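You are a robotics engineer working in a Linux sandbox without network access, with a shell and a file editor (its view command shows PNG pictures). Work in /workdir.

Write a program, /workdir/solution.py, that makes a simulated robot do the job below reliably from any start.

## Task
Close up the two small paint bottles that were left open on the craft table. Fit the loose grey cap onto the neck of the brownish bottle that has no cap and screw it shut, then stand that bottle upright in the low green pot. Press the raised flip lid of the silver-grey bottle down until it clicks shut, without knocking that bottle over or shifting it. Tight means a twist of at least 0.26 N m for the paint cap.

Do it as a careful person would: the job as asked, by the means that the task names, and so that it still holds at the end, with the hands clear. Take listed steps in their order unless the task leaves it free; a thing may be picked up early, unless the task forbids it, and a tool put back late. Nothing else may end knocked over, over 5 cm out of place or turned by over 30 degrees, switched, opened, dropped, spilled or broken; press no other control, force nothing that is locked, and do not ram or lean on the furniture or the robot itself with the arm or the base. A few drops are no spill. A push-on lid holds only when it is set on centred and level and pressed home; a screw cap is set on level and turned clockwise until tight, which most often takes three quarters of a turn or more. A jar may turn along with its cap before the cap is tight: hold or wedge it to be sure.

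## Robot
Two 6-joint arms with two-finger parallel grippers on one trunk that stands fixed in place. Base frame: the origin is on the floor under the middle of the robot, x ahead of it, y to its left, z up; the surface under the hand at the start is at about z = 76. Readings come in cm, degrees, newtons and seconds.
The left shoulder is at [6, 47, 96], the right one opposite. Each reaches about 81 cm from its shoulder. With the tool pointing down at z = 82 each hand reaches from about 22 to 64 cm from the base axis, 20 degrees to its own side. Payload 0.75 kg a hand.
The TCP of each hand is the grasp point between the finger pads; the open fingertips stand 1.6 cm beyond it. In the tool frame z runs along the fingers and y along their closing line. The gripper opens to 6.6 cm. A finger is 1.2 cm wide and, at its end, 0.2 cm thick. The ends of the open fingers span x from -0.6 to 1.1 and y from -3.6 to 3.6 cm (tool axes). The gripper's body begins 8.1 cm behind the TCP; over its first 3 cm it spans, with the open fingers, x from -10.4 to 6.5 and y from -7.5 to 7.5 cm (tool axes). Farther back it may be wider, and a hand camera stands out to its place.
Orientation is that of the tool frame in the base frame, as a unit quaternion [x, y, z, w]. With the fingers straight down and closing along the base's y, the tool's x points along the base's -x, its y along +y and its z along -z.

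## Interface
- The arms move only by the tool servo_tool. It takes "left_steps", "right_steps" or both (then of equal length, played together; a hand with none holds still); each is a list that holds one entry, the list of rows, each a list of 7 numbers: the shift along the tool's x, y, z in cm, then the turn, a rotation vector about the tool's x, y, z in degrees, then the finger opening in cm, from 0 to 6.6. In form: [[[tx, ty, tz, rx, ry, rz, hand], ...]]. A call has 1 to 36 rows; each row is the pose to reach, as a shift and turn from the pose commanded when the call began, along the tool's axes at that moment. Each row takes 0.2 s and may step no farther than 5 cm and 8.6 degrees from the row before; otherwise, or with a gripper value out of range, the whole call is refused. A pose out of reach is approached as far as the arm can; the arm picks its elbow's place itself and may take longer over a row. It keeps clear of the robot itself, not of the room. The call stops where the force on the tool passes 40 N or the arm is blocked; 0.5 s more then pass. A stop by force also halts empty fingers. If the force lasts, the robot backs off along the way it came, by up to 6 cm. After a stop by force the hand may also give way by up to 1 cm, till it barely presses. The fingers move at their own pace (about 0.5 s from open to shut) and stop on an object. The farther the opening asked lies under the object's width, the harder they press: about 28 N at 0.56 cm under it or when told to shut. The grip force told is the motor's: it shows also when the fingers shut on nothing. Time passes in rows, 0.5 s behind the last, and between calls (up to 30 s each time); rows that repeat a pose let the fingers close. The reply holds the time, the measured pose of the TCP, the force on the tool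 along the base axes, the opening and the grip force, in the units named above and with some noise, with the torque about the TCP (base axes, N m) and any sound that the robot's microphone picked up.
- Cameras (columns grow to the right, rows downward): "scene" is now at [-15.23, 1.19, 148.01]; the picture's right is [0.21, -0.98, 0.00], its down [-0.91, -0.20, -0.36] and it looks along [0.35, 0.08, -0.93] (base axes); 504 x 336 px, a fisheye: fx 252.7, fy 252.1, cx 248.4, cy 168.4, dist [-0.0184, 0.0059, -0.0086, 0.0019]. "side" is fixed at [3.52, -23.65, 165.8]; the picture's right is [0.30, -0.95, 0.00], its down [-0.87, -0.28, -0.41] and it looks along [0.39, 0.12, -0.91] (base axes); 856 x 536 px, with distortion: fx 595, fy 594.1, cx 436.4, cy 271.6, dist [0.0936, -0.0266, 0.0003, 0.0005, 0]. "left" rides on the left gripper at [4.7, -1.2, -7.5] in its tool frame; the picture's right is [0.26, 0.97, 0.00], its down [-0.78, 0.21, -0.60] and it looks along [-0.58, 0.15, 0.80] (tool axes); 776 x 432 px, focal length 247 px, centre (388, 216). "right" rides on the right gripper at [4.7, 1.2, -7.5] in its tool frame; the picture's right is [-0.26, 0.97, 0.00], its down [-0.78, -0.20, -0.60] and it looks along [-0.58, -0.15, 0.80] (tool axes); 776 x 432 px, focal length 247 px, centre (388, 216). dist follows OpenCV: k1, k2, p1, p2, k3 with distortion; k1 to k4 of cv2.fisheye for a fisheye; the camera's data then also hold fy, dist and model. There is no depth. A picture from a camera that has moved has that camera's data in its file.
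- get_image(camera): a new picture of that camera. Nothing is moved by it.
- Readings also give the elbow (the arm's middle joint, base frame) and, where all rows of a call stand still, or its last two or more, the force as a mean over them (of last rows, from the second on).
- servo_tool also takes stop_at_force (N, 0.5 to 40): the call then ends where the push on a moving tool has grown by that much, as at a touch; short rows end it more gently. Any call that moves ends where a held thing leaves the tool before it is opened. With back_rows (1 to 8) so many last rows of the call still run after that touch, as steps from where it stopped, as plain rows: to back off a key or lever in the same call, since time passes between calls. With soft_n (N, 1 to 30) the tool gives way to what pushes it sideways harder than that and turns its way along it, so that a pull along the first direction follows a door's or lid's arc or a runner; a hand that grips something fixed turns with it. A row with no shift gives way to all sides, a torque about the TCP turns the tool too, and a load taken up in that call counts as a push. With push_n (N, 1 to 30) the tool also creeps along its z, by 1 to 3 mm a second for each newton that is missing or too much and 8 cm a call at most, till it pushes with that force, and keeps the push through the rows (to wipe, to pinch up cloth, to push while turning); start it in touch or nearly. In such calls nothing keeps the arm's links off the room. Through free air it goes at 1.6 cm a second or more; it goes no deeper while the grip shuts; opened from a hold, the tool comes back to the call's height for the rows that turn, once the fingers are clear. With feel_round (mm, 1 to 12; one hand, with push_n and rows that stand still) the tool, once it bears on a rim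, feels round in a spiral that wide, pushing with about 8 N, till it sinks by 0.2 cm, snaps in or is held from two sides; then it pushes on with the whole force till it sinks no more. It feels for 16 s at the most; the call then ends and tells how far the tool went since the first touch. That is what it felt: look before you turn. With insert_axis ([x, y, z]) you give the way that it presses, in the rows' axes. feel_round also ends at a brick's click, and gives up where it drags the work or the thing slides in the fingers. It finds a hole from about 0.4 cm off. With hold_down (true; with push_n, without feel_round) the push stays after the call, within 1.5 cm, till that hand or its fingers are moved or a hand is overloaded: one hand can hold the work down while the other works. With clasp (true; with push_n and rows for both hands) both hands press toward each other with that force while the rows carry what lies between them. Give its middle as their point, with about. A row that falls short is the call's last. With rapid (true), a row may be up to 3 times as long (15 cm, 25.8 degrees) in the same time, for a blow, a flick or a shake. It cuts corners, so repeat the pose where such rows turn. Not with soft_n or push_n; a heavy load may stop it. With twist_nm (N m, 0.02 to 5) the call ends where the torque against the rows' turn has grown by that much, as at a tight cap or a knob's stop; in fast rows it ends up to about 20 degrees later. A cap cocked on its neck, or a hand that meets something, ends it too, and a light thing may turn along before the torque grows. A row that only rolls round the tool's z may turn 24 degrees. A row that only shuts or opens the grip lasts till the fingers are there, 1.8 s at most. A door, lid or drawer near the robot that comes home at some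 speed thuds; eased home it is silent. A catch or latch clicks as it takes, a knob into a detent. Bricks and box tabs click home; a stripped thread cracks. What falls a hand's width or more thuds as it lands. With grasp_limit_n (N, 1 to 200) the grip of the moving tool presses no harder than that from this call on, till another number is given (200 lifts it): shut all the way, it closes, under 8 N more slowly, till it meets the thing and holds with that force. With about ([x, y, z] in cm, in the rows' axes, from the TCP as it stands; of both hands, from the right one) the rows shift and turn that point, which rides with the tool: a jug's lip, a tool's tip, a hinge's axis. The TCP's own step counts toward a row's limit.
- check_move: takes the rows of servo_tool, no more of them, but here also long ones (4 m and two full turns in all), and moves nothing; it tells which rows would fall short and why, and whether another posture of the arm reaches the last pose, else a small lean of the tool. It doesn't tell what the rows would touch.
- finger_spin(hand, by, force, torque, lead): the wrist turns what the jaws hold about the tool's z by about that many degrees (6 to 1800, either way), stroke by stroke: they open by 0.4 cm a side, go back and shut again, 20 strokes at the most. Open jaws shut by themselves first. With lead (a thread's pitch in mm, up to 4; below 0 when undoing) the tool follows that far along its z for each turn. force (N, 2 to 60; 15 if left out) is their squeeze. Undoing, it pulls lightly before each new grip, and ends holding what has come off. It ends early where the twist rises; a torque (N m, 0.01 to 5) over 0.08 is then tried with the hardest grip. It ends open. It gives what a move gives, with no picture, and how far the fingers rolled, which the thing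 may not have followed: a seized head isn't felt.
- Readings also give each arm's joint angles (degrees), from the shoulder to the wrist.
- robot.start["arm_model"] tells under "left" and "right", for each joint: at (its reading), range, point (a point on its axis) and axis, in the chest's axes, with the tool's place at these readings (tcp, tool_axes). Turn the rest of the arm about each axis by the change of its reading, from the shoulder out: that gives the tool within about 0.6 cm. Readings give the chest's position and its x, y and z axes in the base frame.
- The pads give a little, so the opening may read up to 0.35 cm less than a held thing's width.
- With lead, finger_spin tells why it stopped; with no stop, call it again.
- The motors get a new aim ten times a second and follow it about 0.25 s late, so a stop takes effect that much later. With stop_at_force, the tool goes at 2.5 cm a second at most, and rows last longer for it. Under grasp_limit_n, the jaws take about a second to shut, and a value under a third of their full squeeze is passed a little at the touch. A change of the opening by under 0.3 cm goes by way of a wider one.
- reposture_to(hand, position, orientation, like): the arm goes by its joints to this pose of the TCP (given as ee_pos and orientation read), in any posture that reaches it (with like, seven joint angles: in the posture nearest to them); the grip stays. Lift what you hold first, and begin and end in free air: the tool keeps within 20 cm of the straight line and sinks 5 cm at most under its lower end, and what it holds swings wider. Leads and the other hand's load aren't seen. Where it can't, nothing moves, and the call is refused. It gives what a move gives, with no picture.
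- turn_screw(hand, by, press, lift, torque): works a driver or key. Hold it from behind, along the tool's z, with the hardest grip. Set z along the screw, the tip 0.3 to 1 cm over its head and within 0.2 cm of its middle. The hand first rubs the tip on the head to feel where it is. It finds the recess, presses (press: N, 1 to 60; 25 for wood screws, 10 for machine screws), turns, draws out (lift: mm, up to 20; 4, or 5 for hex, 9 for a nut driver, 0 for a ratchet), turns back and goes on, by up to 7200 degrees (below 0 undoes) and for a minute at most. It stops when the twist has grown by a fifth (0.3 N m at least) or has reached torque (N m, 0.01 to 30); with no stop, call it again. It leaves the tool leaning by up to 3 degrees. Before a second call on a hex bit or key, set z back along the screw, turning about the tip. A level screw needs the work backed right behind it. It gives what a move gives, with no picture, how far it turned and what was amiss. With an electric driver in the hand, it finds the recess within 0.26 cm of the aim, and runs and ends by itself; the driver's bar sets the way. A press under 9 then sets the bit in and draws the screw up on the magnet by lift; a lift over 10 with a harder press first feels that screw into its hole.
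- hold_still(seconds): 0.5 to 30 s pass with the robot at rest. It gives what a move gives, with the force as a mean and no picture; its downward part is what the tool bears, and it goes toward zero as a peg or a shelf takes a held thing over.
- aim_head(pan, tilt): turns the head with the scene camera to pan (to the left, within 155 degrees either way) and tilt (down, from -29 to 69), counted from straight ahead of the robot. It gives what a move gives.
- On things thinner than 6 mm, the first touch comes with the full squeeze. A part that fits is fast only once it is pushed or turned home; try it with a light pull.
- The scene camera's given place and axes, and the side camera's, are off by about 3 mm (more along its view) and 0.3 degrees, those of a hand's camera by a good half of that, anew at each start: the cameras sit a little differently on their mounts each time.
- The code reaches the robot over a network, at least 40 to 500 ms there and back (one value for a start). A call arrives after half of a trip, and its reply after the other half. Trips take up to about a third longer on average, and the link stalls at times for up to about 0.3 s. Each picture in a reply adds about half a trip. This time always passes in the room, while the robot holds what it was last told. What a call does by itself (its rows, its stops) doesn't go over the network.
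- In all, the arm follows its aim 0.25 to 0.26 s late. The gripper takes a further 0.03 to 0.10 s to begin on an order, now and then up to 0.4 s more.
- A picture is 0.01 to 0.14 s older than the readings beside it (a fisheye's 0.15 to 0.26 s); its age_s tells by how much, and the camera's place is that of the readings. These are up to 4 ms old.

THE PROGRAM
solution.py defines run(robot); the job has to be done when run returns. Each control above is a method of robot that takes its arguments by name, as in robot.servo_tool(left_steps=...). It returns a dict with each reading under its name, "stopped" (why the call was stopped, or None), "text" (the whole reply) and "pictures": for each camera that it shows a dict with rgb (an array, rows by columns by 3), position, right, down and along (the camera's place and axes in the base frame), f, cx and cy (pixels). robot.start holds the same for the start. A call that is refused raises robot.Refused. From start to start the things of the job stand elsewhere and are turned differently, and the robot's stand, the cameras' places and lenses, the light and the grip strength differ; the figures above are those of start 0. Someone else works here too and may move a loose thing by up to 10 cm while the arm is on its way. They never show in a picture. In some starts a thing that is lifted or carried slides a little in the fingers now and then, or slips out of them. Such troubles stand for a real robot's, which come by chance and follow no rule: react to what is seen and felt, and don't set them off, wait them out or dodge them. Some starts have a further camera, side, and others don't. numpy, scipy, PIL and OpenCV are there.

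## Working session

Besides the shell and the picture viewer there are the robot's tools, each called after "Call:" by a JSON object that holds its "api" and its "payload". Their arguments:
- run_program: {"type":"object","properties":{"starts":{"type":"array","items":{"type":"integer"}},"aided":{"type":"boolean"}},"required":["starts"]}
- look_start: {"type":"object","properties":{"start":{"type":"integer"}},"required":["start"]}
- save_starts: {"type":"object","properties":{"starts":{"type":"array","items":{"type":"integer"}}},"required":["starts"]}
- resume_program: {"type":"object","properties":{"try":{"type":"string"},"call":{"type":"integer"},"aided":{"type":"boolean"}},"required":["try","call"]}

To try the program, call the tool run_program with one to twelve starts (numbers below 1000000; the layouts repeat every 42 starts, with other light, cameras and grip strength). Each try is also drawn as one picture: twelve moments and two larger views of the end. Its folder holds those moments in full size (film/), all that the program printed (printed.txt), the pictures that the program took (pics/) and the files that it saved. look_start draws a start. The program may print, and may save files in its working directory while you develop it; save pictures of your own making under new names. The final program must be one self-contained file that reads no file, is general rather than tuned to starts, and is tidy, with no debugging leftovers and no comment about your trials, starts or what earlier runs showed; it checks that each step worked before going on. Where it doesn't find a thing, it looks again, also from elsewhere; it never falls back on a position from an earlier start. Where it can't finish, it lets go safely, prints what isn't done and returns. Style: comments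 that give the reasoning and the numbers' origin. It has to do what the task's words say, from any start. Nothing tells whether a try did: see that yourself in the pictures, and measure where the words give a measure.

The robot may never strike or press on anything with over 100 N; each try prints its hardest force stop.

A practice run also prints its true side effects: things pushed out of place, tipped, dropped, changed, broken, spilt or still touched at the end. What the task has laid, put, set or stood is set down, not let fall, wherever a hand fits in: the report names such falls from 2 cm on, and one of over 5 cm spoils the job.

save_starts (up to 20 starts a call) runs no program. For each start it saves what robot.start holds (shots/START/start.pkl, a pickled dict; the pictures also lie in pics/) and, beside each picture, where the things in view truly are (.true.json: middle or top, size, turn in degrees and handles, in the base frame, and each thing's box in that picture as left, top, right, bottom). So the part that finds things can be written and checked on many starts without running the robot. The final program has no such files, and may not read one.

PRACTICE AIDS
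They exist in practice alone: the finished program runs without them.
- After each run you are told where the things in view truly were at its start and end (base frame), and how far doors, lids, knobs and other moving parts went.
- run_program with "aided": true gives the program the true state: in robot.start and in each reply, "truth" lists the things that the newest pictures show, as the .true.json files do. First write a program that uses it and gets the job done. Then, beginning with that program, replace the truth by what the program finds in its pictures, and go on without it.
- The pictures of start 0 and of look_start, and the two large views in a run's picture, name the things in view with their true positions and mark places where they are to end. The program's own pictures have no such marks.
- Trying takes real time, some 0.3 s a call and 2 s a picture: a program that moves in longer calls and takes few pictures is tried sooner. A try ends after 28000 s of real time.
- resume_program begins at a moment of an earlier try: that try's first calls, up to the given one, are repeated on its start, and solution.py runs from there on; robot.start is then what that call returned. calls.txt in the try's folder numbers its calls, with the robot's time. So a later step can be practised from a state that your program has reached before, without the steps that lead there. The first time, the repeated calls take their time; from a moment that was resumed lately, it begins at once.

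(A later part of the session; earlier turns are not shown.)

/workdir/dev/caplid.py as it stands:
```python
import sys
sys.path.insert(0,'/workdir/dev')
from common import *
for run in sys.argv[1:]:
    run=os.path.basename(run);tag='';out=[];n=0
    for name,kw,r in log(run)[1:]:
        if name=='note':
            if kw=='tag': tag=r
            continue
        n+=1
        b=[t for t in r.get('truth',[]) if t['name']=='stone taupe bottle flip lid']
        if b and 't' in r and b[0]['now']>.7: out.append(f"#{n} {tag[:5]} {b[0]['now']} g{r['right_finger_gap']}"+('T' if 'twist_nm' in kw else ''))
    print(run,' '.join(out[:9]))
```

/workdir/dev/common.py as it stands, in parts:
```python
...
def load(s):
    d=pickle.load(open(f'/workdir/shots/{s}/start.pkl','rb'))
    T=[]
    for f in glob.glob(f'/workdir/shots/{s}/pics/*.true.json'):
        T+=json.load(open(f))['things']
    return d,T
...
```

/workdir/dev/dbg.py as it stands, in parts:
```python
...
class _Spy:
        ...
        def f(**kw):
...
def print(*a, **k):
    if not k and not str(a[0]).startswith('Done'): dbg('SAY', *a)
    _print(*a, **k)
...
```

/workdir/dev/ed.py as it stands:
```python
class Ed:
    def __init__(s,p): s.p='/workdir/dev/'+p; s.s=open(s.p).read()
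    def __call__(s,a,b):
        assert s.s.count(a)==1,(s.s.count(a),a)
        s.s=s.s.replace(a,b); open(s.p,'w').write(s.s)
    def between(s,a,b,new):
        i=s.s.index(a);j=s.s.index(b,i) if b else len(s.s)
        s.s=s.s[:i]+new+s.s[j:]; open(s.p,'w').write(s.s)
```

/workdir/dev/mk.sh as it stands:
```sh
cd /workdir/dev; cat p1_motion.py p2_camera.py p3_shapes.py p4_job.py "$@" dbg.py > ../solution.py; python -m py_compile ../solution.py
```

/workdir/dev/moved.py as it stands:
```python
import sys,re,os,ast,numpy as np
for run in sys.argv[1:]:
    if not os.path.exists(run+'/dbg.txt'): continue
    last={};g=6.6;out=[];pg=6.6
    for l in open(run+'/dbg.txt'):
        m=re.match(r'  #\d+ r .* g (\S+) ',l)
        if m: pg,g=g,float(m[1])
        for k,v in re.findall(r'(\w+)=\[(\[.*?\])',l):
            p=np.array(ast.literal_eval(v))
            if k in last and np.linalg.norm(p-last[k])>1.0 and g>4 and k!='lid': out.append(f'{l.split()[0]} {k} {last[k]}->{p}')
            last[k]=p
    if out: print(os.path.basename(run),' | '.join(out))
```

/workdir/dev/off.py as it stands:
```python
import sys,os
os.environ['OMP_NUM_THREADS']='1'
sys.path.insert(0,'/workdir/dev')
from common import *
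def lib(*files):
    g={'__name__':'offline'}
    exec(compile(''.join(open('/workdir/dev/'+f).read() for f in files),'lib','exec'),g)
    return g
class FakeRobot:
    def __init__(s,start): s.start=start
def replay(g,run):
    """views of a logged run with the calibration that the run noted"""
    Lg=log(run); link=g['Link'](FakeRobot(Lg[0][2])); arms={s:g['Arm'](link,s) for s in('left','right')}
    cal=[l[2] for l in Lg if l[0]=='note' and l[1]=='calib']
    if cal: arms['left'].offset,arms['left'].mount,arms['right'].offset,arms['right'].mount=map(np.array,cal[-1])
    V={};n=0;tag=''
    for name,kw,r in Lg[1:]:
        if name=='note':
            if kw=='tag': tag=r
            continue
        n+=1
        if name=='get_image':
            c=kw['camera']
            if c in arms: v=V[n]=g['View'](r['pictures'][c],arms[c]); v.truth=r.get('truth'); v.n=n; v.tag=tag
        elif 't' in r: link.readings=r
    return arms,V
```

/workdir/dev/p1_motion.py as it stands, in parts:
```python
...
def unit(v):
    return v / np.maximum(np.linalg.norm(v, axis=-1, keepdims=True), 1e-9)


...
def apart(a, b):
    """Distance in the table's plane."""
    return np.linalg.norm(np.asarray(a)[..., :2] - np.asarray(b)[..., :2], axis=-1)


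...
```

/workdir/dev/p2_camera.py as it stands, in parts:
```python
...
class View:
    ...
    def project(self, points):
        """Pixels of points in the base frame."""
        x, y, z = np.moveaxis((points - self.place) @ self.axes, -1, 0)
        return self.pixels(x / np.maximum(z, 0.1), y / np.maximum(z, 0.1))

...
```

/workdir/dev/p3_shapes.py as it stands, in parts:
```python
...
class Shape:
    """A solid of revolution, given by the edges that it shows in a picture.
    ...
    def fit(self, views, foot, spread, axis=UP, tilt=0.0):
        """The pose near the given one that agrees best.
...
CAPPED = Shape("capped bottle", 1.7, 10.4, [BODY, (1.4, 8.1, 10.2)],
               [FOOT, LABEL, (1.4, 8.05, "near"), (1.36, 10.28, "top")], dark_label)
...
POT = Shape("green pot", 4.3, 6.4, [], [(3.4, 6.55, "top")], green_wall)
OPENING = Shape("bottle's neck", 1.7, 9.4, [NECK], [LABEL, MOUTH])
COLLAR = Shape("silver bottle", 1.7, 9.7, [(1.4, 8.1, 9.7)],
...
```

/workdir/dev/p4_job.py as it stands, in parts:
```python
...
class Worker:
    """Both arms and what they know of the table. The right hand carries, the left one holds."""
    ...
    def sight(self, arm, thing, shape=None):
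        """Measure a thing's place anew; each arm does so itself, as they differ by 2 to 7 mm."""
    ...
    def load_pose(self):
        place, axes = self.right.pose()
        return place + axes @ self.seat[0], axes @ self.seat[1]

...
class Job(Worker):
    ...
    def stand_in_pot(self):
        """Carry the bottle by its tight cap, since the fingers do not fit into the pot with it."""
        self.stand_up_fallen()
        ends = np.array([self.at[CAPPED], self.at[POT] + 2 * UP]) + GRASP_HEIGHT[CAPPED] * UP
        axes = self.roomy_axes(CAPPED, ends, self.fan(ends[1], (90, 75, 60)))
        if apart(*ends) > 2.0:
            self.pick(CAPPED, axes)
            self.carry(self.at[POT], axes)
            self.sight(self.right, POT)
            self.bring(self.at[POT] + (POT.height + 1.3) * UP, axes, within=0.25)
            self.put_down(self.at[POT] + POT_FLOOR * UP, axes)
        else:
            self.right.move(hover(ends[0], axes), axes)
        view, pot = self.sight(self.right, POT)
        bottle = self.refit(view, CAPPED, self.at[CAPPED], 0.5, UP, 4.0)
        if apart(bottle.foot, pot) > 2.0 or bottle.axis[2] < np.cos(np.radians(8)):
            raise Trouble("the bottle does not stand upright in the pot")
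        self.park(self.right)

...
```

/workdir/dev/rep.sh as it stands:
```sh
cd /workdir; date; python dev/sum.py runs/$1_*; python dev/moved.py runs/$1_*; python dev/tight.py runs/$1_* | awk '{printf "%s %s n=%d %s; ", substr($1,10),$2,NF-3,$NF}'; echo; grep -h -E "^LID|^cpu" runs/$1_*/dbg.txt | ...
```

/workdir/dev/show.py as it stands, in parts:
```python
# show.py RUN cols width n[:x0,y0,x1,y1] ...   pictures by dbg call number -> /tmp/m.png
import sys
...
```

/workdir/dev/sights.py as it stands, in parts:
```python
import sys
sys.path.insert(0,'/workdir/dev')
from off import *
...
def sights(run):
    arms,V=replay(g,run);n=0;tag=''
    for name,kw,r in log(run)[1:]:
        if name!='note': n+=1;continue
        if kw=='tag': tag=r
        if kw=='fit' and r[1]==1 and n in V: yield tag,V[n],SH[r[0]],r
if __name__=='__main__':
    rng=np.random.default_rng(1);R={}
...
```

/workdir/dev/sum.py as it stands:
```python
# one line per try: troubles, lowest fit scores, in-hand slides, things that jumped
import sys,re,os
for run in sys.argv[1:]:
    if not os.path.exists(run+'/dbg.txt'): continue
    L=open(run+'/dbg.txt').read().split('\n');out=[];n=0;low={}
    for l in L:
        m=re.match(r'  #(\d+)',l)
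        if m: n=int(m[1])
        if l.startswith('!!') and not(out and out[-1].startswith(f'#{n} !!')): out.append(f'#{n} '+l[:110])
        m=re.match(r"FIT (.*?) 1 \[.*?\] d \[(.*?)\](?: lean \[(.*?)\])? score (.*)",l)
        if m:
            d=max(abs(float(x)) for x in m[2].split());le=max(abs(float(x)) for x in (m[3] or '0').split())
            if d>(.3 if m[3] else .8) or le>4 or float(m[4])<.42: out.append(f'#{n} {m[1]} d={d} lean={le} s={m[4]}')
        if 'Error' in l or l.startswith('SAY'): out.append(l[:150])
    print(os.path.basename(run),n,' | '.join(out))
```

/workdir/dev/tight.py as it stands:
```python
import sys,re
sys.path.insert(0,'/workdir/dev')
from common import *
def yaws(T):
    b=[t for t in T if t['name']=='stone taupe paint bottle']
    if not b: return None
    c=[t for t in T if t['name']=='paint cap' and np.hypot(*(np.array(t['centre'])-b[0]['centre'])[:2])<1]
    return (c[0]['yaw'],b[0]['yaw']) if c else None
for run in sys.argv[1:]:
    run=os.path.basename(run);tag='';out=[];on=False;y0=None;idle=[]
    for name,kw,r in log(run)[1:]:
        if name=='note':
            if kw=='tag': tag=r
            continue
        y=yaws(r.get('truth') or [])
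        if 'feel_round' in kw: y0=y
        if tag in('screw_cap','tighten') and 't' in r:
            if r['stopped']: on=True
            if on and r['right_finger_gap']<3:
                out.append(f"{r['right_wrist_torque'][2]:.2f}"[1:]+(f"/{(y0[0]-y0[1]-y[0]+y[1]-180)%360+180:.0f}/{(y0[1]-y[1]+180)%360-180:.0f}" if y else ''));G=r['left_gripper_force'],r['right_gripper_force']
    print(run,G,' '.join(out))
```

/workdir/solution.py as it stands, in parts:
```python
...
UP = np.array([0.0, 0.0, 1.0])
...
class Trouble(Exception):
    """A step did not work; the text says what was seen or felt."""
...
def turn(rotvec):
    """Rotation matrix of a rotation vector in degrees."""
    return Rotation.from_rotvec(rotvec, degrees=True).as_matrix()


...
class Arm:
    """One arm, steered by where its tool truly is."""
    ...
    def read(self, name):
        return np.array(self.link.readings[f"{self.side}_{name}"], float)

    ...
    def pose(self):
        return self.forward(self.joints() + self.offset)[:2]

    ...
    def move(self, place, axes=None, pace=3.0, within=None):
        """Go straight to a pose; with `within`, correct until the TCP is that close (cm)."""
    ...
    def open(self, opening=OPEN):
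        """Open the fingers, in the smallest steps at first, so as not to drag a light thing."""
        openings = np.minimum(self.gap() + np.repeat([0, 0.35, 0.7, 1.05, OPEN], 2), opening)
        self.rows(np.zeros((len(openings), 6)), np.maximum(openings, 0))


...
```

Call:
{"api": "run_program", "payload": {"starts": [27,29,33,34,35,36], "aided": true}}

```text
start 27: the program ran to its end; ended at 562 s after 255 calls; force stops 0; side effects: none; picture: runs/026_start27/film.png
truly, at the start (base frame, cm): stone taupe paint bottle middle [46.4, -14.0, 80.7], turned -121.0 degrees; water pot top [37.7, -46.3, 76.4], turned -28.0 degrees; silver bottle flip lid middle [48.2, -1.4, 87.2], turned to 70.0 degrees (shut 0.0, open 150.0); paint cap middle [47.0, -1.0, 84.9], turned 180.0 degrees; silver paint bottle middle [47.0, -1.0, 80.7], turned 180.0 degrees; stone taupe bottle flip lid middle [47.0, -27.0, 78.0], turned to -0.0 degrees (shut 0.0, open 150.0); paint cap middle [47.0, -27.0, 76.8], turned 180.0 degrees; water pot middle [37.7, -46.3, 79.2], turned -28.0 degrees; tea biscuit middle [67.5, 18.8, 79.2], turned 177.0 degrees; tea biscuit middle [68.2, 17.2, 79.0], turned 177.0 degrees; grape middle [69.1, 14.1, 78.5], turned 180.0 degrees; clay heart middle [64.4, -11.6, 77.4], turned 180.0 degrees; grape middle [70.4, 13.3, 79.9], turned 180.0 degrees; flat paintbrush middle [57.8, -19.7, 77.2], turned 0.0 degrees; grape middle [71.7, 11.6, 80.7], turned 180.0 degrees; grape middle [71.4, 14.9, 80.6], turned 180.0 degrees
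truly, at the end (base frame, cm): stone taupe paint bottle middle [38.0, -46.6, 81.1], turned -154.0 degrees; water pot top [37.7, -46.3, 76.4], turned -28.0 degrees; silver bottle flip lid middle [46.8, -1.1, 86.0], turned to -0.0 degrees (shut 0.0, open 150.0); stone taupe bottle flip lid middle [38.0, -46.6, 86.4], turned to -0.0 degrees (shut 0.0, open 150.0); paint cap middle [38.0, -46.6, 85.3], turned 107.0 degrees; water pot middle [37.7, -46.3, 79.2], turned -28.0 degrees; paint cap middle [46.8, -1.1, 84.9], turned 178.0 degrees; red paint dish middle [45.0, -63.0, 77.3], turned 180.0 degrees; silver paint bottle middle [46.8, -1.1, 80.7], turned 178.0 degrees; flat paintbrush middle [57.8, -19.7, 77.2], turned 0.0 degrees; blank canvas middle [63.0, -56.0, 76.8], turned -92.0 degrees; fine paintbrush middle [33.0, -73.3, 76.4], turned -89.0 degrees; blue paint dish middle [45.0, -71.5, 77.3], turned 180.0 degrees; tea biscuit middle [67.5, 18.8, 79.2], turned 177.0 degrees; wide paintbrush middle [37.0, -73.3, 76.4], turned -89.0 degrees; tea biscuit middle [68.2, 17.2, 79.0], turned 177.0 degrees
truly, parts that move: silver bottle flip lid turns from 0 (shut) to 150 (open) degrees: 70 at the start, -0 to 70 on the way, -0 at the end; stone taupe bottle flip lid turns from 0 (shut) to 150 (open) degrees: -0 at the start, -0 to 0.1 on the way, -0 at the end; ivory bottle flip lid turns from 0 (shut) to 150 (open) degrees: -0 at the start, -0 to -0 on the way, -0 at the end; raw sienna bottle flip lid turns from 0 (shut) to 150 (open) degrees: 0 at the start, 0 to 0 on the way, 0 at the end; snow white bottle flip lid turns from 0 (shut) to 150 (open) degrees: -0 at the start, -0 to -0 on the way, -0 at the end
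Done: screwing the cap on the brown bottle
Done: standing that bottle in the green pot
Done: shutting the silver bottle's flip lid

start 29: the program ran to its end; ended at 489 s after 228 calls; force stops 0; side effects: none; picture: runs/026_start29/film.png
truly, at the start (base frame, cm): stone taupe paint bottle middle [46.6, -7.5, 80.7], turned 59.0 degrees; water pot top [39.4, -31.4, 76.4], turned -168.0 degrees; silver bottle flip lid middle [48.2, 3.6, 87.2], turned to 70.0 degrees (shut 0.0, open 150.0); paint cap middle [47.0, 4.0, 84.9], turned 180.0 degrees; silver paint bottle middle [47.0, 4.0, 80.7], turned 180.0 degrees; water pot middle [39.4, -31.4, 79.2], turned -168.0 degrees; stone taupe bottle flip lid middle [47.0, -22.0, 78.0], turned to -0.0 degrees (shut 0.0, open 150.0); paint cap middle [47.0, -22.0, 76.8], turned 180.0 degrees; flat paintbrush middle [57.8, -14.7, 77.2], turned 0.0 degrees; clay heart middle [64.4, -6.6, 77.4], turned 180.0 degrees; tea biscuit middle [67.5, 23.8, 79.2], turned 177.0 degrees; grape middle [69.1, 19.1, 78.5], turned 180.0 degrees; tea biscuit middle [68.2, 22.2, 79.0], turned 177.0 degrees; grape middle [70.4, 18.3, 79.9], turned 180.0 degrees; grape middle [71.7, 16.6, 80.7], turned 180.0 degrees
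truly, at the end (base frame, cm): stone taupe paint bottle middle [38.8, -31.6, 81.1], turned 37.0 degrees; water pot top [39.4, -31.4, 76.4], turned -168.0 degrees; silver bottle flip lid middle [47.1, 3.9, 86.0], turned to -0.0 degrees (shut 0.0, open 150.0); stone taupe bottle flip lid middle [38.8, -31.5, 86.4], turned to 0.0 degrees (shut 0.0, open 150.0); paint cap middle [38.8, -31.6, 85.3], turned 120.0 degrees; water pot middle [39.4, -31.4, 79.2], turned -168.0 degrees; paint cap middle [47.1, 3.9, 84.9], turned -180.0 degrees; red paint dish middle [45.0, -58.0, 77.3], turned 180.0 degrees; silver paint bottle middle [47.1, 3.9, 80.7], turned -180.0 degrees; fine paintbrush middle [33.0, -68.3, 76.4], turned -89.0 degrees; blue paint dish middle [45.0, -66.5, 77.3], turned 180.0 degrees; wide paintbrush middle [37.0, -68.3, 76.4], turned -89.0 degrees; blank canvas middle [63.0, -51.0, 76.8], turned -92.0 degrees; flat paintbrush middle [57.8, -14.7, 77.2], turned 0.0 degrees; tea biscuit middle [67.5, 23.8, 79.2], turned 177.0 degrees; tea biscuit middle [68.2, 22.2, 79.0], turned 177.0 degrees
truly, parts that move: silver bottle flip lid turns from 0 (shut) to 150 (open) degrees: 70 at the start, -0 to 70 on the way, -0 at the end; stone taupe bottle flip lid turns from 0 (shut) to 150 (open) degrees: -0 at the start, -0 to 0.2 on the way, 0 at the end; ivory bottle flip lid turns from 0 (shut) to 150 (open) degrees: -0 at the start, -0 to -0 on the way, -0 at the end; raw sienna bottle flip lid turns from 0 (shut) to 150 (open) degrees: 0 at the start, 0 to 0 on the way, 0 at the end; snow white bottle flip lid turns from 0 (shut) to 150 (open) degrees: -0 at the start, -0 to -0 on the way, -0 at the end
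Done: screwing the cap on the brown bottle
Done: standing that bottle in the green pot
Done: shutting the silver bottle's flip lid

start 33: the program ran to its end; ended at 471 s after 235 calls; force stops 0; side effects: none; picture: runs/026_start33/film.png
truly, at the start (base frame, cm): stone taupe paint bottle middle [46.6, -12.1, 80.7], turned 93.0 degrees; water pot top [39.9, -41.2, 76.4], turned 48.0 degrees; silver bottle flip lid middle [48.2, -1.4, 87.2], turned to 70.0 degrees (shut 0.0, open 150.0); paint cap middle [47.0, -1.0, 84.9], turned 180.0 degrees; silver paint bottle middle [47.0, -1.0, 80.7], turned 180.0 degrees; water pot middle [39.9, -41.2, 79.2], turned 48.0 degrees; stone taupe bottle flip lid middle [47.0, -27.0, 78.0], turned to -0.0 degrees (shut 0.0, open 150.0); paint cap middle [47.0, -27.0, 76.8], turned 180.0 degrees; red paint dish middle [45.0, -63.0, 77.3], turned 180.0 degrees; flat paintbrush middle [57.8, -19.7, 77.2], turned 0.0 degrees; blank canvas middle [63.0, -56.0, 76.8], turned -92.0 degrees; clay heart middle [64.4, -11.6, 77.4], turned 180.0 degrees; tea biscuit middle [67.5, 18.8, 79.2], turned 177.0 degrees; tea biscuit middle [68.2, 17.2, 79.0], turned 177.0 degrees; grape middle [69.1, 14.1, 78.5], turned 180.0 degrees; grape middle [70.4, 13.3, 79.9], turned 180.0 degrees
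truly, at the end (base frame, cm): stone taupe paint bottle middle [40.2, -40.8, 81.1], turned 62.0 degrees; water pot top [39.9, -41.2, 76.4], turned 49.0 degrees; silver bottle flip lid middle [46.9, -1.0, 86.0], turned to -0.0 degrees (shut 0.0, open 150.0); stone taupe bottle flip lid middle [40.2, -40.8, 86.4], turned to 0.0 degrees (shut 0.0, open 150.0); paint cap middle [40.2, -40.8, 85.3], turned 111.0 degrees; water pot middle [39.9, -41.2, 79.2], turned 49.0 degrees; paint cap middle [46.9, -1.1, 84.9], turned 178.0 degrees; red paint dish middle [45.0, -63.0, 77.3], turned 180.0 degrees; silver paint bottle middle [46.9, -1.1, 80.7], turned 178.0 degrees; flat paintbrush middle [57.8, -19.7, 77.2], turned 0.0 degrees; fine paintbrush middle [33.0, -73.3, 76.4], turned -89.0 degrees; blank canvas middle [63.0, -56.0, 76.8], turned -92.0 degrees; blue paint dish middle [45.0, -71.5, 77.3], turned 180.0 degrees; wide paintbrush middle [37.0, -73.3, 76.4], turned -89.0 degrees; tea biscuit middle [67.5, 18.8, 79.2], turned 177.0 degrees; tea biscuit middle [68.2, 17.2, 79.0], turned 177.0 degrees
truly, parts that move: silver bottle flip lid turns from 0 (shut) to 150 (open) degrees: 70 at the start, -0 to 70 on the way, -0 at the end; stone taupe bottle flip lid turns from 0 (shut) to 150 (open) degrees: -0 at the start, -0 to 0.5 on the way, 0 at the end; ivory bottle flip lid turns from 0 (shut) to 150 (open) degrees: -0 at the start, -0 to -0 on the way, -0 at the end; raw sienna bottle flip lid turns from 0 (shut) to 150 (open) degrees: 0 at the start, 0 to 0 on the way, 0 at the end; snow white bottle flip lid turns from 0 (shut) to 150 (open) degrees: -0 at the start, -0 to -0 on the way, -0 at the end
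Done: screwing the cap on the brown bottle
Done: standing that bottle in the green pot
Done: shutting the silver bottle's flip lid

start 34: the program ran to its end; ended at 449 s after 205 calls; force stops 0; side effects: none; picture: runs/026_start34/film.png
truly, at the start (base frame, cm): stone taupe paint bottle middle [46.1, -3.6, 80.7], turned -17.0 degrees; water pot top [46.3, -35.1, 76.4], turned -88.0 degrees; silver bottle flip lid middle [48.2, 3.6, 87.2], turned to 70.0 degrees (shut 0.0, open 150.0); paint cap middle [47.0, 4.0, 84.9], turned 180.0 degrees; silver paint bottle middle [47.0, 4.0, 80.7], turned 180.0 degrees; stone taupe bottle flip lid middle [47.0, -22.0, 78.0], turned to -0.0 degrees (shut 0.0, open 150.0); paint cap middle [47.0, -22.0, 76.8], turned 180.0 degrees; water pot middle [46.3, -35.1, 79.2], turned -88.0 degrees; flat paintbrush middle [57.8, -14.7, 77.2], turned 0.0 degrees; clay heart middle [64.4, -6.6, 77.4], turned 180.0 degrees; tea biscuit middle [67.5, 23.8, 79.2], turned 177.0 degrees; clay flower middle [69.9, -16.9, 78.9], turned 180.0 degrees; tea biscuit middle [68.2, 22.2, 79.0], turned 177.0 degrees; grape middle [70.4, 18.3, 79.9], turned 180.0 degrees; grape middle [71.7, 16.6, 80.7], turned 180.0 degrees; grape middle [71.4, 19.9, 80.6], turned 180.0 degrees
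truly, at the end (base frame, cm): stone taupe paint bottle middle [46.7, -35.2, 81.1], turned -24.0 degrees; water pot top [46.3, -35.1, 76.4], turned -88.0 degrees; silver bottle flip lid middle [46.9, 4.0, 86.0], turned to -0.0 degrees (shut 0.0, open 150.0); stone taupe bottle flip lid middle [46.7, -35.1, 86.4], turned to -0.0 degrees (shut 0.0, open 150.0); paint cap middle [46.7, -35.2, 85.3], turned 129.0 degrees; water pot middle [46.3, -35.1, 79.2], turned -88.0 degrees; paint cap middle [47.0, 4.0, 84.9], turned 179.0 degrees; red paint dish middle [45.0, -58.0, 77.3], turned 180.0 degrees; silver paint bottle middle [47.0, 4.0, 80.7], turned 179.0 degrees; fine paintbrush middle [33.0, -68.3, 76.4], turned -89.0 degrees; blue paint dish middle [45.0, -66.5, 77.3], turned 180.0 degrees; wide paintbrush middle [37.0, -68.3, 76.4], turned -89.0 degrees; blank canvas middle [63.0, -51.0, 76.8], turned -92.0 degrees; flat paintbrush middle [57.8, -14.7, 77.2], turned 0.0 degrees; tea biscuit middle [68.2, 22.2, 79.0], turned 177.0 degrees; yellow paint dish middle [45.0, -75.0, 77.3], turned 180.0 degrees
truly, parts that move: silver bottle flip lid turns from 0 (shut) to 150 (open) degrees: 70 at the start, -0 to 70 on the way, -0 at the end; stone taupe bottle flip lid turns from 0 (shut) to 150 (open) degrees: -0 at the start, -0 to 0.2 on the way, -0 at the end; raw sienna bottle flip lid turns from 0 (shut) to 150 (open) degrees: 0 at the start, 0 to 0 on the way, 0 at the end; snow white bottle flip lid turns from 0 (shut) to 150 (open) degrees: -0 at the start, -0 to -0 on the way, -0 at the end; ivory bottle flip lid turns from 0 (shut) to 150 (open) degrees: -0 at the start, -0 to -0 on the way, -0 at the end
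Done: screwing the cap on the brown bottle
Done: standing that bottle in the green pot
Done: shutting the silver bottle's flip lid

start 35: the program ran to its end; ended at 499 s after 211 calls; force stops 0; side effects: none; picture: runs/026_start35/film.png
truly, at the start (base frame, cm): stone taupe paint bottle middle [47.7, -9.4, 80.7], turned -166.0 degrees; water pot top [38.5, -38.2, 76.4], turned -31.0 degrees; silver bottle flip lid middle [48.2, 3.6, 87.2], turned to 70.0 degrees (shut 0.0, open 150.0); paint cap middle [47.0, 4.0, 84.9], turned 180.0 degrees; silver paint bottle middle [47.0, 4.0, 80.7], turned -180.0 degrees; water pot middle [38.5, -38.2, 79.2], turned -31.0 degrees; stone taupe bottle flip lid middle [47.0, -22.0, 78.0], turned to -0.0 degrees (shut 0.0, open 150.0); paint cap middle [47.0, -22.0, 76.8], turned 180.0 degrees; flat paintbrush middle [57.9, -14.7, 77.2], turned 0.0 degrees; blank canvas middle [63.0, -51.0, 76.8], turned -92.0 degrees; red paint dish middle [45.0, -58.0, 77.3], turned 180.0 degrees; clay flower middle [69.9, -16.9, 78.9], turned -180.0 degrees; clay heart middle [64.4, -6.6, 77.4], turned 180.0 degrees; tea biscuit middle [67.4, 23.8, 79.2], turned 177.0 degrees; tea biscuit middle [68.1, 22.3, 79.0], turned 177.0 degrees; blue paint dish middle [45.0, -66.5, 77.3], turned 180.0 degrees
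truly, at the end (base frame, cm): stone taupe paint bottle middle [38.6, -38.0, 81.1], turned -165.0 degrees; water pot top [38.5, -38.2, 76.4], turned -31.0 degrees; silver bottle flip lid middle [47.0, 3.9, 86.0], turned to -0.0 degrees (shut 0.0, open 150.0); stone taupe bottle flip lid middle [38.6, -37.9, 86.4], turned to 0.0 degrees (shut 0.0, open 150.0); paint cap middle [38.6, -38.0, 85.3], turned 138.0 degrees; water pot middle [38.5, -38.2, 79.2], turned -31.0 degrees; red paint dish middle [45.0, -58.0, 77.3], turned 180.0 degrees; paint cap middle [47.0, 3.9, 84.9], turned -180.0 degrees; silver paint bottle middle [47.0, 3.9, 80.7], turned -180.0 degrees; fine paintbrush middle [33.0, -68.3, 76.4], turned -89.0 degrees; blue paint dish middle [45.0, -66.5, 77.3], turned 180.0 degrees; wide paintbrush middle [37.0, -68.3, 76.4], turned -89.0 degrees; blank canvas middle [63.0, -51.0, 76.8], turned -92.0 degrees; flat paintbrush middle [57.9, -14.7, 77.2], turned 0.0 degrees; tea biscuit middle [67.4, 23.8, 79.2], turned 177.0 degrees; tea biscuit middle [68.1, 22.3, 79.0], turned 177.0 degrees
truly, parts that move: silver bottle flip lid turns from 0 (shut) to 150 (open) degrees: 70 at the start, -0 to 70 on the way, -0 at the end; stone taupe bottle flip lid turns from 0 (shut) to 150 (open) degrees: -0 at the start, -0 to 0.6 on the way, 0 at the end; ivory bottle flip lid turns from 0 (shut) to 150 (open) degrees: -0 at the start, -0 to -0 on the way, -0 at the end; raw sienna bottle flip lid turns from 0 (shut) to 150 (open) degrees: 0 at the start, 0 to 0 on the way, 0 at the end; snow white bottle flip lid turns from 0 (shut) to 150 (open) degrees: -0 at the start, -0 to -0 on the way, -0 at the end
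Done: screwing the cap on the brown bottle
Done: standing that bottle in the green pot
Done: shutting the silver bottle's flip lid

start 36: the program ran to its end; ended at 490 s after 220 calls; force stops 0; side effects: none; picture: runs/026_start36/film.png
truly, at the start (base frame, cm): stone taupe paint bottle middle [44.9, -5.8, 80.7], turned -101.0 degrees; water pot top [39.4, -34.5, 76.4], turned -16.0 degrees; silver bottle flip lid middle [48.2, 3.6, 87.2], turned to 70.0 degrees (shut 0.0, open 150.0); paint cap middle [47.0, 4.0, 84.9], turned 180.0 degrees; silver paint bottle middle [47.0, 4.0, 80.7], turned 180.0 degrees; stone taupe bottle flip lid middle [47.0, -22.0, 78.0], turned to -0.0 degrees (shut 0.0, open 150.0); water pot middle [39.4, -34.5, 79.2], turned -16.0 degrees; paint cap middle [47.0, -22.0, 76.8], turned 180.0 degrees; flat paintbrush middle [57.8, -14.7, 77.2], turned 0.0 degrees; clay heart middle [64.4, -6.6, 77.4], turned 180.0 degrees; tea biscuit middle [67.5, 23.8, 79.2], turned 177.0 degrees; tea biscuit middle [68.2, 22.2, 79.0], turned 177.0 degrees; grape middle [70.4, 18.3, 79.9], turned 180.0 degrees; grape middle [71.7, 16.6, 80.7], turned 180.0 degrees; grape middle [71.4, 19.9, 80.6], turned 180.0 degrees; grape middle [72.5, 19.2, 82.2], turned 180.0 degrees
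truly, at the end (base frame, cm): stone taupe paint bottle middle [39.4, -34.7, 81.1], turned -106.0 degrees; water pot top [39.4, -34.5, 76.4], turned -16.0 degrees; silver bottle flip lid middle [46.8, 3.9, 86.0], turned to -0.0 degrees (shut 0.0, open 150.0); stone taupe bottle flip lid middle [39.4, -34.7, 86.4], turned to -0.0 degrees (shut 0.0, open 150.0); paint cap middle [39.4, -34.7, 85.3], turned 129.0 degrees; water pot middle [39.4, -34.5, 79.2], turned -16.0 degrees; paint cap middle [46.8, 3.9, 84.9], turned 179.0 degrees; red paint dish middle [45.0, -58.0, 77.3], turned 180.0 degrees; silver paint bottle middle [46.8, 3.9, 80.7], turned 179.0 degrees; fine paintbrush middle [33.0, -68.3, 76.4], turned -89.0 degrees; blue paint dish middle [45.0, -66.5, 77.3], turned 180.0 degrees; wide paintbrush middle [37.0, -68.3, 76.4], turned -89.0 degrees; blank canvas middle [63.0, -51.0, 76.8], turned -92.0 degrees; flat paintbrush middle [57.8, -14.7, 77.2], turned 0.0 degrees; tea biscuit middle [68.2, 22.2, 79.0], turned 177.0 degrees; yellow paint dish middle [45.0, -75.0, 77.3], turned 180.0 degrees
truly, parts that move: silver bottle flip lid turns from 0 (shut) to 150 (open) degrees: 70 at the start, -0 to 70 on the way, -0 at the end; stone taupe bottle flip lid turns from 0 (shut) to 150 (open) degrees: -0 at the start, -0 to 0.5 on the way, -0 at the end; raw sienna bottle flip lid turns from 0 (shut) to 150 (open) degrees: 0 at the start, 0 to 0 on the way, 0 at the end; snow white bottle flip lid turns from 0 (shut) to 150 (open) degrees: -0 at the start, -0 to -0 on the way, -0 at the end; ivory bottle flip lid turns from 0 (shut) to 150 (open) degrees: -0 at the start, -0 to -0 on the way, -0 at the end
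Done: screwing the cap on the brown bottle
Done: standing that bottle in the green pot
Done: shutting the silver bottle's flip lid
```

```bash
cd /workdir && sh dev/rep.sh 026 | cut -c1-600; echo; python dev/caplid.py runs/026*
```

```text
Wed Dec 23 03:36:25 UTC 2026
026_start27 255 
026_start29 228 #189 green pot d=0.9 lean=0.0 s=0.43
026_start33 235 
026_start34 205 
026_start35 211 
026_start36 220 #189 capped bottle d=0.41 lean=1.07 s=0.7
27 (21.9, n=18 .43/351/32; 29 (23.3, n=9 .53/353/16; 33 (28.9, n=21 .42/350/33; 34 (29.6, n=7 .49/352/6; 35 (32.7, n=5 .47/351/-1; 36 (31.7, n=6 .49/352/3; 
LID 342 72 LID 342 0 cpu 41.85 LID 342 72 LID 342 6 cpu 37.42 LID 342 72 LID 342 0 cpu 36.48 LID 342 72 LID 342 0 cpu 41.31 LID 342 66 LID 342 0 cpu 39.11 LID 342 72 LID 342 6 cpu 38.47 

026_start27 
026_start29 
026_start33 
026_start34 
026_start35 
026_start36 
```

```bash
cd /workdir && awk '/>> shut_lid/,0' runs/026_start27/dbg.txt | cut -c1-200 | sed 's/q6.*F/F/' | head -48; cat > dev/draw.py <<'E'
# draw.py RUN n ...  : picture n with the outlines of the fits that were made on it -> /tmp/m.png
import sys
sys.path.insert(0,'/workdir/dev')
from sights import *
def outline(v,sh,foot,axis):
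    t=v.place-foot;t=unit(t-axis*(t@axis));P=sh.points
    return v.project(foot+P[0][:,None]*t+P[1][:,None]*np.cross(axis,t)+P[2][:,None]*axis)
def crop(v,items,half=75,k=3,label=''):
    P=[outline(v,*i) for i in items];c=P[-1].mean(0).astype(int)
    im=cv2.getRectSubPix(v.rgb[...,::-1].copy(),(2*half+1,2*half+1),(float(c[0]),float(c[1])));im=cv2.resize(im,None,fx=k,fy=k,interpolation=cv2.INTER_CUBIC)
    for p,col in zip(P,[(0,0,255),(255,0,0),(0,255,0)]):
        for x in (p-c+half+.5)*k-.5: cv2.circle(im,tuple(np.rint(x).astype(int).tolist()),1,col,-1)
    cv2.putText(im,label,(3,14),0,.5,(0,255,0),1)
    return im
def sheet(ims,cols):
    while len(ims)%cols: ims.append(ims[0]*0)
    cv2.imwrite('/tmp/m.png',np.vstack([np.hstack(ims[i:i+cols]) for i in range(0,len(ims),cols)]))
if __name__=='__main__':
    ims=[]
    for a in sys.argv[1:]:
        if 'start' in a: S=list(sights(a));run=a;continue
        s=[x for x in S if x[1].n==int(a)]
        ims.append(crop(s[0][1],[(sh,r[6][0],r[6][1]) for t,v,sh,r in s],label=run+' #'+a))
    sheet(ims,min(3,len(ims)))
E
python dev/draw.py 026_start29 189 025_start31 165 025_start28 312
```

```text
>> shut_lid
>> hold silver bottle
  #223 l p [40.83, 5.27, 94.98] F [0.1, -1.5, -0.3] Tz -0.04 g 6.57 0.1    
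  #224 pic left 
FIT silver bottle 1 [46.34 -0.72 76.21] d [-0.04  0.11  0.15] score 0.65
  #225 l p [40.52, 5.67, 87.48] F [-2.2, 2.5, -1.1] Tz 0.04 g 6.57 0.0    
  #226 pic left 
FIT silver bottle 1 [46.57 -1.14 76.13] d [ 0.22 -0.42 -0.09] score 0.58
  #227 l p [44.09, 1.55, 83.08] F [-0.6, 1.5, -0.7] Tz 0.04 g 6.57 0.0    
  #228 l p [43.78, 1.68, 82.89] F [3.5, -2.0, -7.7] Tz -0.07 g 6.57 0.0    
  #229 l p [43.87, 1.57, 83.32] F [-1.9, 1.4, -4.0] Tz 0.04 g 6.57 0.1    
  #230 pic left 
FIT silver bottle 1 [46.26 -0.75 76.09] d [-0.3   0.39 -0.04] score 0.62
  #231 l p [46.09, -1.01, 83.34] F [2.5, -1.2, 0.3] Tz -0.09 g 6.57 0.0    
  #232 l p [45.94, -0.97, 82.59] F [3.4, -4.3, -0.7] Tz -0.04 g 6.57 0.1    
  #233 l p [45.91, -0.99, 82.61] F [2.0, -2.5, 0.0] Tz -0.04 g 3.28 24.2    lid=[[48.0,-1.5,87.2],70.0] silver=[[46.9,-1.1,80.7],179.0,0]
  #234 r p [41.05, -8.67, 93.17] F [2.6, -0.3, -0.3] Tz -0.03 g 6.59 0.0    silver=[[46.8,-1.1,80.7],179.0,0]
  #235 pic right 
FIT silver bottle 1 [46.12 -0.94 76.13] d [-0.15 -0.19  0.04] score 0.55
LID 342 72
  #236 r p [40.89, -8.54, 93.18] F [-2.1, -1.9, -1.9] Tz 0.02 g 0.0 18.0    
  #237 r p [49.42, -2.81, 93.69] F [-11.0, -10.4, -2.8] Tz -0.02 g 0.0 17.9    
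  #238 r p [49.7, -2.63, 93.41] F [-4.7, -3.7, -1.7] Tz -0.09 g 0.0 17.5    
  #239 r p [50.03, -2.8, 89.66] F [-4.2, -4.8, -1.4] Tz -0.06 g 0.0 17.9    
  #240 r p [49.89, -2.73, 89.44] F [5.6, 4.2, 0.0] Tz 0.06 g 0.0 18.3    
  #241 r p [46.51, -1.86, 89.17] F [3.9, 7.0, -4.1] Tz 0.02 g 0.0 17.5    lid=[[47.0,-1.1,86.5],20.0]
  #242 r p [46.41, -1.66, 89.65] F [3.2, 3.4, -1.0] Tz 0.04 g 0.0 18.1    lid=[[47.0,-1.1,86.5],19.9]
  #243 r p [46.09, -1.59, 89.15] F [1.6, 0.8, -2.2] Tz -0.02 g 0.0 17.7    lid=[[46.9,-1.1,86.4],15.8]
  #244 r p [45.85, -1.48, 89.11] F [2.6, 1.3, -0.3] Tz 0.01 g 0.0 18.1    lid=[[46.9,-1.1,86.4],13.0]
  #245 r p [45.91, -1.45, 89.05] F [5.4, 4.4, 2.1] Tz -0.01 g 0.0 17.7   {'heard': 'click'} lid=[[46.8,-1.1,86.0],-0.0]
  #246 r p [45.61, -1.55, 94.11] F [4.4, 3.4, -1.0] Tz 0.02 g 0.0 18.3    
  #247 r p [45.52, -1.49, 94.19] F [1.3, 1.1, -1.1] Tz 0.01 g 6.59 0.1    
>> park left
  #248 l p [45.86, -0.96, 82.56] F [-0.3, -0.6, -1.0] Tz 0.07 g 6.59 0.1    silver=[[46.8,-1.1,80.7],178.0,0]
  #249 l p [42.77, 2.85, 83.35] F [3.9, -3.0, -3.0] Tz -0.08 g 6.59 0.1    
  #250 l p [40.11, 5.97, 87.34] F [2.9, -4.8, -3.8] Tz 0.05 g 6.59 0.1    
  #251 l p [40.28, 5.78, 95.12] F [0.3, -0.9, -3.0] Tz 0.02 g 6.59 0.2    
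  #252 l p [30.5, 24.99, 100.88] F [1.7, -1.5, -1.0] Tz 0.0 g 6.59 0.2    
  #253 r p [40.75, -8.38, 93.66] F [0.6, 1.1, -0.9] Tz 0.04 g 6.59 0.0    
  #254 pic right 
FIT silver bottle 1 [46.14 -0.94 76.12] d [ 0.02 -0.01 -0.01] score 0.55
LID 342 0
>> park right
  #255 r p [32.33, -37.65, 98.37] F [-1.4, 1.3, -2.8] Tz -0.03 g 6.59 0.0    
cpu 41.85
```

View /tmp/m.png

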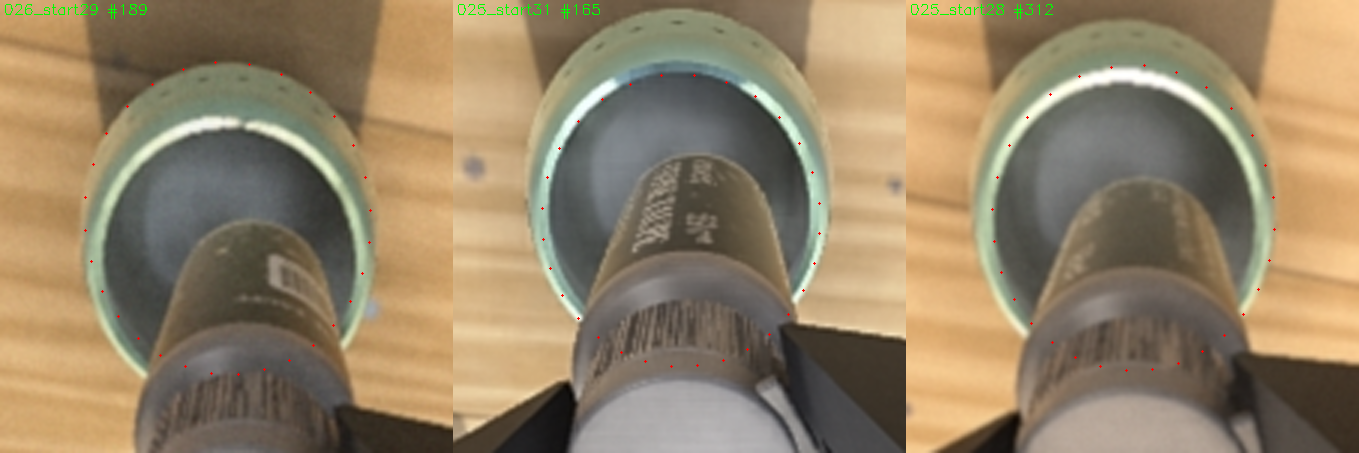

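```bash
cd /workdir && cat > /tmp/s6.py <<'E'
import sys
sys.path.insert(0,'/workdir/dev')
from sights import *
np.set_printoptions(precision=2,suppress=True,linewidth=200)
D=[]
for run in sys.argv[1:]:
    run=os.path.basename(run);S=list(sights(run))
    for t,v,sh,r in S:
        if sh is POT:
            b=[x[3][6] for x in S if x[1] is v and x[2] is CAPPED][0]
            T={t['name']:np.array(t['centre']) for t in v.truth if 'centre' in t}
            if 'stone taupe paint bottle' not in T or 'water pot' not in T: continue
            true=b[0]+4.7*b[1]+T['water pot']-T['stone taupe paint bottle']
            e=np.array(r[2]);e[2]=76.25;v.edge_maps;v.picture=None
            D.append((t,v,e,true))
for rings in ([(3.4,6.55,'top')],[(3.25,6.45,'top'),(3.6,6.4,'top')],[(3.25,6.45,'top'),(3.6,6.4,'top'),(4.1,2.5,'near')],[(3.25,6.45,'top'),(3.6,6.4,'top'),(4.1,3.2,'near')],[(3.25,6.45,'top'),(3.6,6.4,'top'),(4.2,2.5,'near')],[(3.25,6.45,'near'),(3.6,6.4,'top'),(4.1,2.5,'near')],[(3.25,6.45,'near'),(3.6,6.4,'near'),(4.1,2.5,'near')],[(3.25,6.45,'near'),(3.6,6.4,'near'),(4.15,3,'near')]):
    sh=Shape('',4.3,6.4,[],rings)
    for tag in('carry','put_down'):
        F=[(sh.fit([v],e,[.4,.4,.2]),true) for t,v,e,true in D if t==tag]
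        print(rings if tag=='carry' else '   ',tag,len(F),'score',np.percentile([f.score for f,t in F],[0,50]),'err',np.percentile([apart(f.foot,t) for f,t in F],[50,100]),'z',np.percentile([f.foot[2] for f,t in F],[0,100]),end=' ' if tag=='carry' else '\n')
print('survey err',np.percentile([apart(e,true) for t,v,e,true in D if t=='carry'],[50,100]))
E
python /tmp/s6.py runs/024* runs/025_start3* runs/026*
```

```text
Traceback (most recent call last):
  File "/tmp/s6.py", line 10, in <module>
    b=[x[3][6] for x in S if x[1] is v and x[2] is CAPPED][0]
      ~~~~~~~~~~~~~~~~~~~~~~~~~~~~~~~~~~~~~~~~~~~~~~~~~~~~^^^
IndexError: list index out of range
```

```bash
cd /workdir && sed -i 's/if x\[1\] is v and x\[2\] is CAPPED/if abs(x[1].n-v.n)<2 and x[2] is CAPPED/' /tmp/s6.py && python /tmp/s6.py runs/024* runs/025_start3* runs/026*
```

```text
[(3.4, 6.55, 'top')] carry 13 score [0.43 0.47] err [0.3  0.95] z [76.02 76.79]     put_down 13 score [0.65 0.76] err [0.32 0.36] z [75.88 77.02]
[(3.25, 6.45, 'top'), (3.6, 6.4, 'top')] carry 13 score [0.36 0.43] err [0.21 0.68] z [76.   76.39]     put_down 13 score [0.54 0.65] err [0.17 0.34] z [76.02 76.55]
[(3.25, 6.45, 'top'), (3.6, 6.4, 'top'), (4.1, 2.5, 'near')] carry 13 score [0.37 0.48] err [0.12 0.21] z [75.99 76.5 ]     put_down 13 score [0.52 0.64] err [0.09 0.34] z [76.   76.64]
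[(3.25, 6.45, 'top'), (3.6, 6.4, 'top'), (4.1, 3.2, 'near')] carry 13 score [0.38 0.49] err [0.13 0.24] z [76.01 76.52]     put_down 13 score [0.54 0.65] err [0.09 0.34] z [75.98 76.78]
[(3.25, 6.45, 'top'), (3.6, 6.4, 'top'), (4.2, 2.5, 'near')] carry 13 score [0.37 0.46] err [0.12 0.27] z [75.98 76.43]     put_down 13 score [0.49 0.64] err [0.07 0.29] z [76.07 76.62]
[(3.25, 6.45, 'near'), (3.6, 6.4, 'top'), (4.1, 2.5, 'near')] carry 13 score [0.52 0.59] err [0.11 0.22] z [76.1  76.73]     put_down 13 score [0.58 0.72] err [0.08 0.12] z [76.17 76.52]
[(3.25, 6.45, 'near'), (3.6, 6.4, 'near'), (4.1, 2.5, 'near')] carry 13 score [0.6  0.71] err [0.12 0.24] z [76.11 76.49]     put_down 13 score [0.6  0.67] err [0.08 0.12] z [76.15 76.49]
[(3.25, 6.45, 'near'), (3.6, 6.4, 'near'), (4.15, 3, 'near')] carry 13 score [0.56 0.73] err [0.1  0.22] z [76.03 76.57]     put_down 13 score [0.61 0.71] err [0.07 0.11] z [76.15 76.47]
survey err [0.08 0.25]
```

```bash
cd /workdir && python - <<'E'
import sys;sys.path.insert(0,'dev')
from ed import Ed
rep=Ed('p3_shapes.py')
rep('''OPENING = Shape(''','''POT_FROM_ABOVE = Shape("green pot", 4.3, 6.4, [],
                       [(3.25, 6.45, "near"), (3.6, 6.4, "near"), (4.15, 3.0, "near")])
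OPENING = Shape(''')
rep=Ed('p4_job.py')
rep('''            self.sight(self.right, POT)
''','''            self.sight(self.right, POT, POT_FROM_ABOVE)
''')
rep('view, pot = self.sight(self.right, POT)','view, pot = self.sight(self.right, POT, POT_FROM_ABOVE)')
E
cat > dev/fault_lib.py <<'E'


# ======== practice-only faults
_F = {'drop': None, 'left': []}
_rows = Arm.rows
def _rows2(s, rows, openings=None, **o):
    if _F['drop'] is not None and s.side == 'right' and len(rows) > 5:
        k = int((len(rows) - 3) * _F['drop']); _F['drop'] = None
        rows = list(rows) + [rows[-1]] * 6
        openings = [0.0] * k + [4.5] * (len(rows) - k - 1) + [4.5]
        r = _rows(s, rows, openings, **o); raise Trouble('test: dropped')
    return _rows(s, rows, openings, **o)
Arm.rows = _rows2
def _once(name):
    for f in _F['left']:
        if f[0] == name:
            _F['left'].remove(f); return f
_bring = Worker.bring
def _bring2(s, foot, axes=None, *a, **k):
    if apart(foot, s.load_pose()[0]) > 5:
        f = _once('drop ' + s.load.name)
        if f:
            if len(f) > 2:    # tip the hand first, so that the thing lands on its side
                p, ax = s.right.pose(); p = p + (foot - s.load_pose()[0]) * f[1]
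                s.right.move(p + f[3] * UP, turn(f[2]) @ ax); s.right.rows(np.zeros((5, 6)), 6.0); s.load = None
                raise Trouble('test: dropped')
            _F['drop'] = f[1]
            try: return _bring(s, foot, axes, *a, **k)
            finally: s.load = None
    return _bring(s, foot, axes, *a, **k)
Worker.bring = _bring2
_find = Job.find_things
def _find2(s):
    _find(s)
    f = _once('moved')
    if f: s.at[globals()[f[1]]] = s.at[globals()[f[1]]] + np.array([*f[2], 0])
Job.find_things = _find2
_init = Job.__init__
def _init2(s, robot):
    _init(s, robot)
    key = tuple(np.round(robot.start['left_ee_pos'] + robot.start['right_ee_pos']))
    T = [t for t in robot.start.get('truth', []) if t['name'] == 'water pot' and 'centre' in t][0]
    _F['left'] = list(min(_FAULTS, key=lambda f: apart(f[0], T['centre']))[1])
Job.__init__ = _init2
E
cat > dev/fault.py <<'E'
# fault.py "{start: [faults]}" -> builds solution.py with them
import sys,glob,json,os
F=eval(sys.argv[1]);out=[]
for n,f in F.items():
    T=[t for p in glob.glob(f'/workdir/shots/{n%42}/**/*.true.json',recursive=True) for t in (lambda j:j if isinstance(j,list) else j['things'])(json.load(open(p))) if t['name']=='water pot' and 'centre' in t]
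    out.append((T[0]['centre'],f))
open('/workdir/dev/_fault.py','w').write(open('/workdir/dev/fault_lib.py').read()+f'_FAULTS = {out!r}\n')
os.system('sh /workdir/dev/mk.sh _fault.py');print(out)
E
python dev/fault.py "{37:[('drop capped bottle',0.4)],38:[('drop cap',0.4)],39:[('drop cap',0.3,[0,-40,0],0)]}"
```

```text
[([40.8, -30.8, 79.2], [('drop capped bottle', 0.4)]), ([41.1, -37.8, 79.2], [('drop cap', 0.4)]), ([40.2, -38.6, 79.2], [('drop cap', 0.3, [0, -40, 0], 0)])]
```

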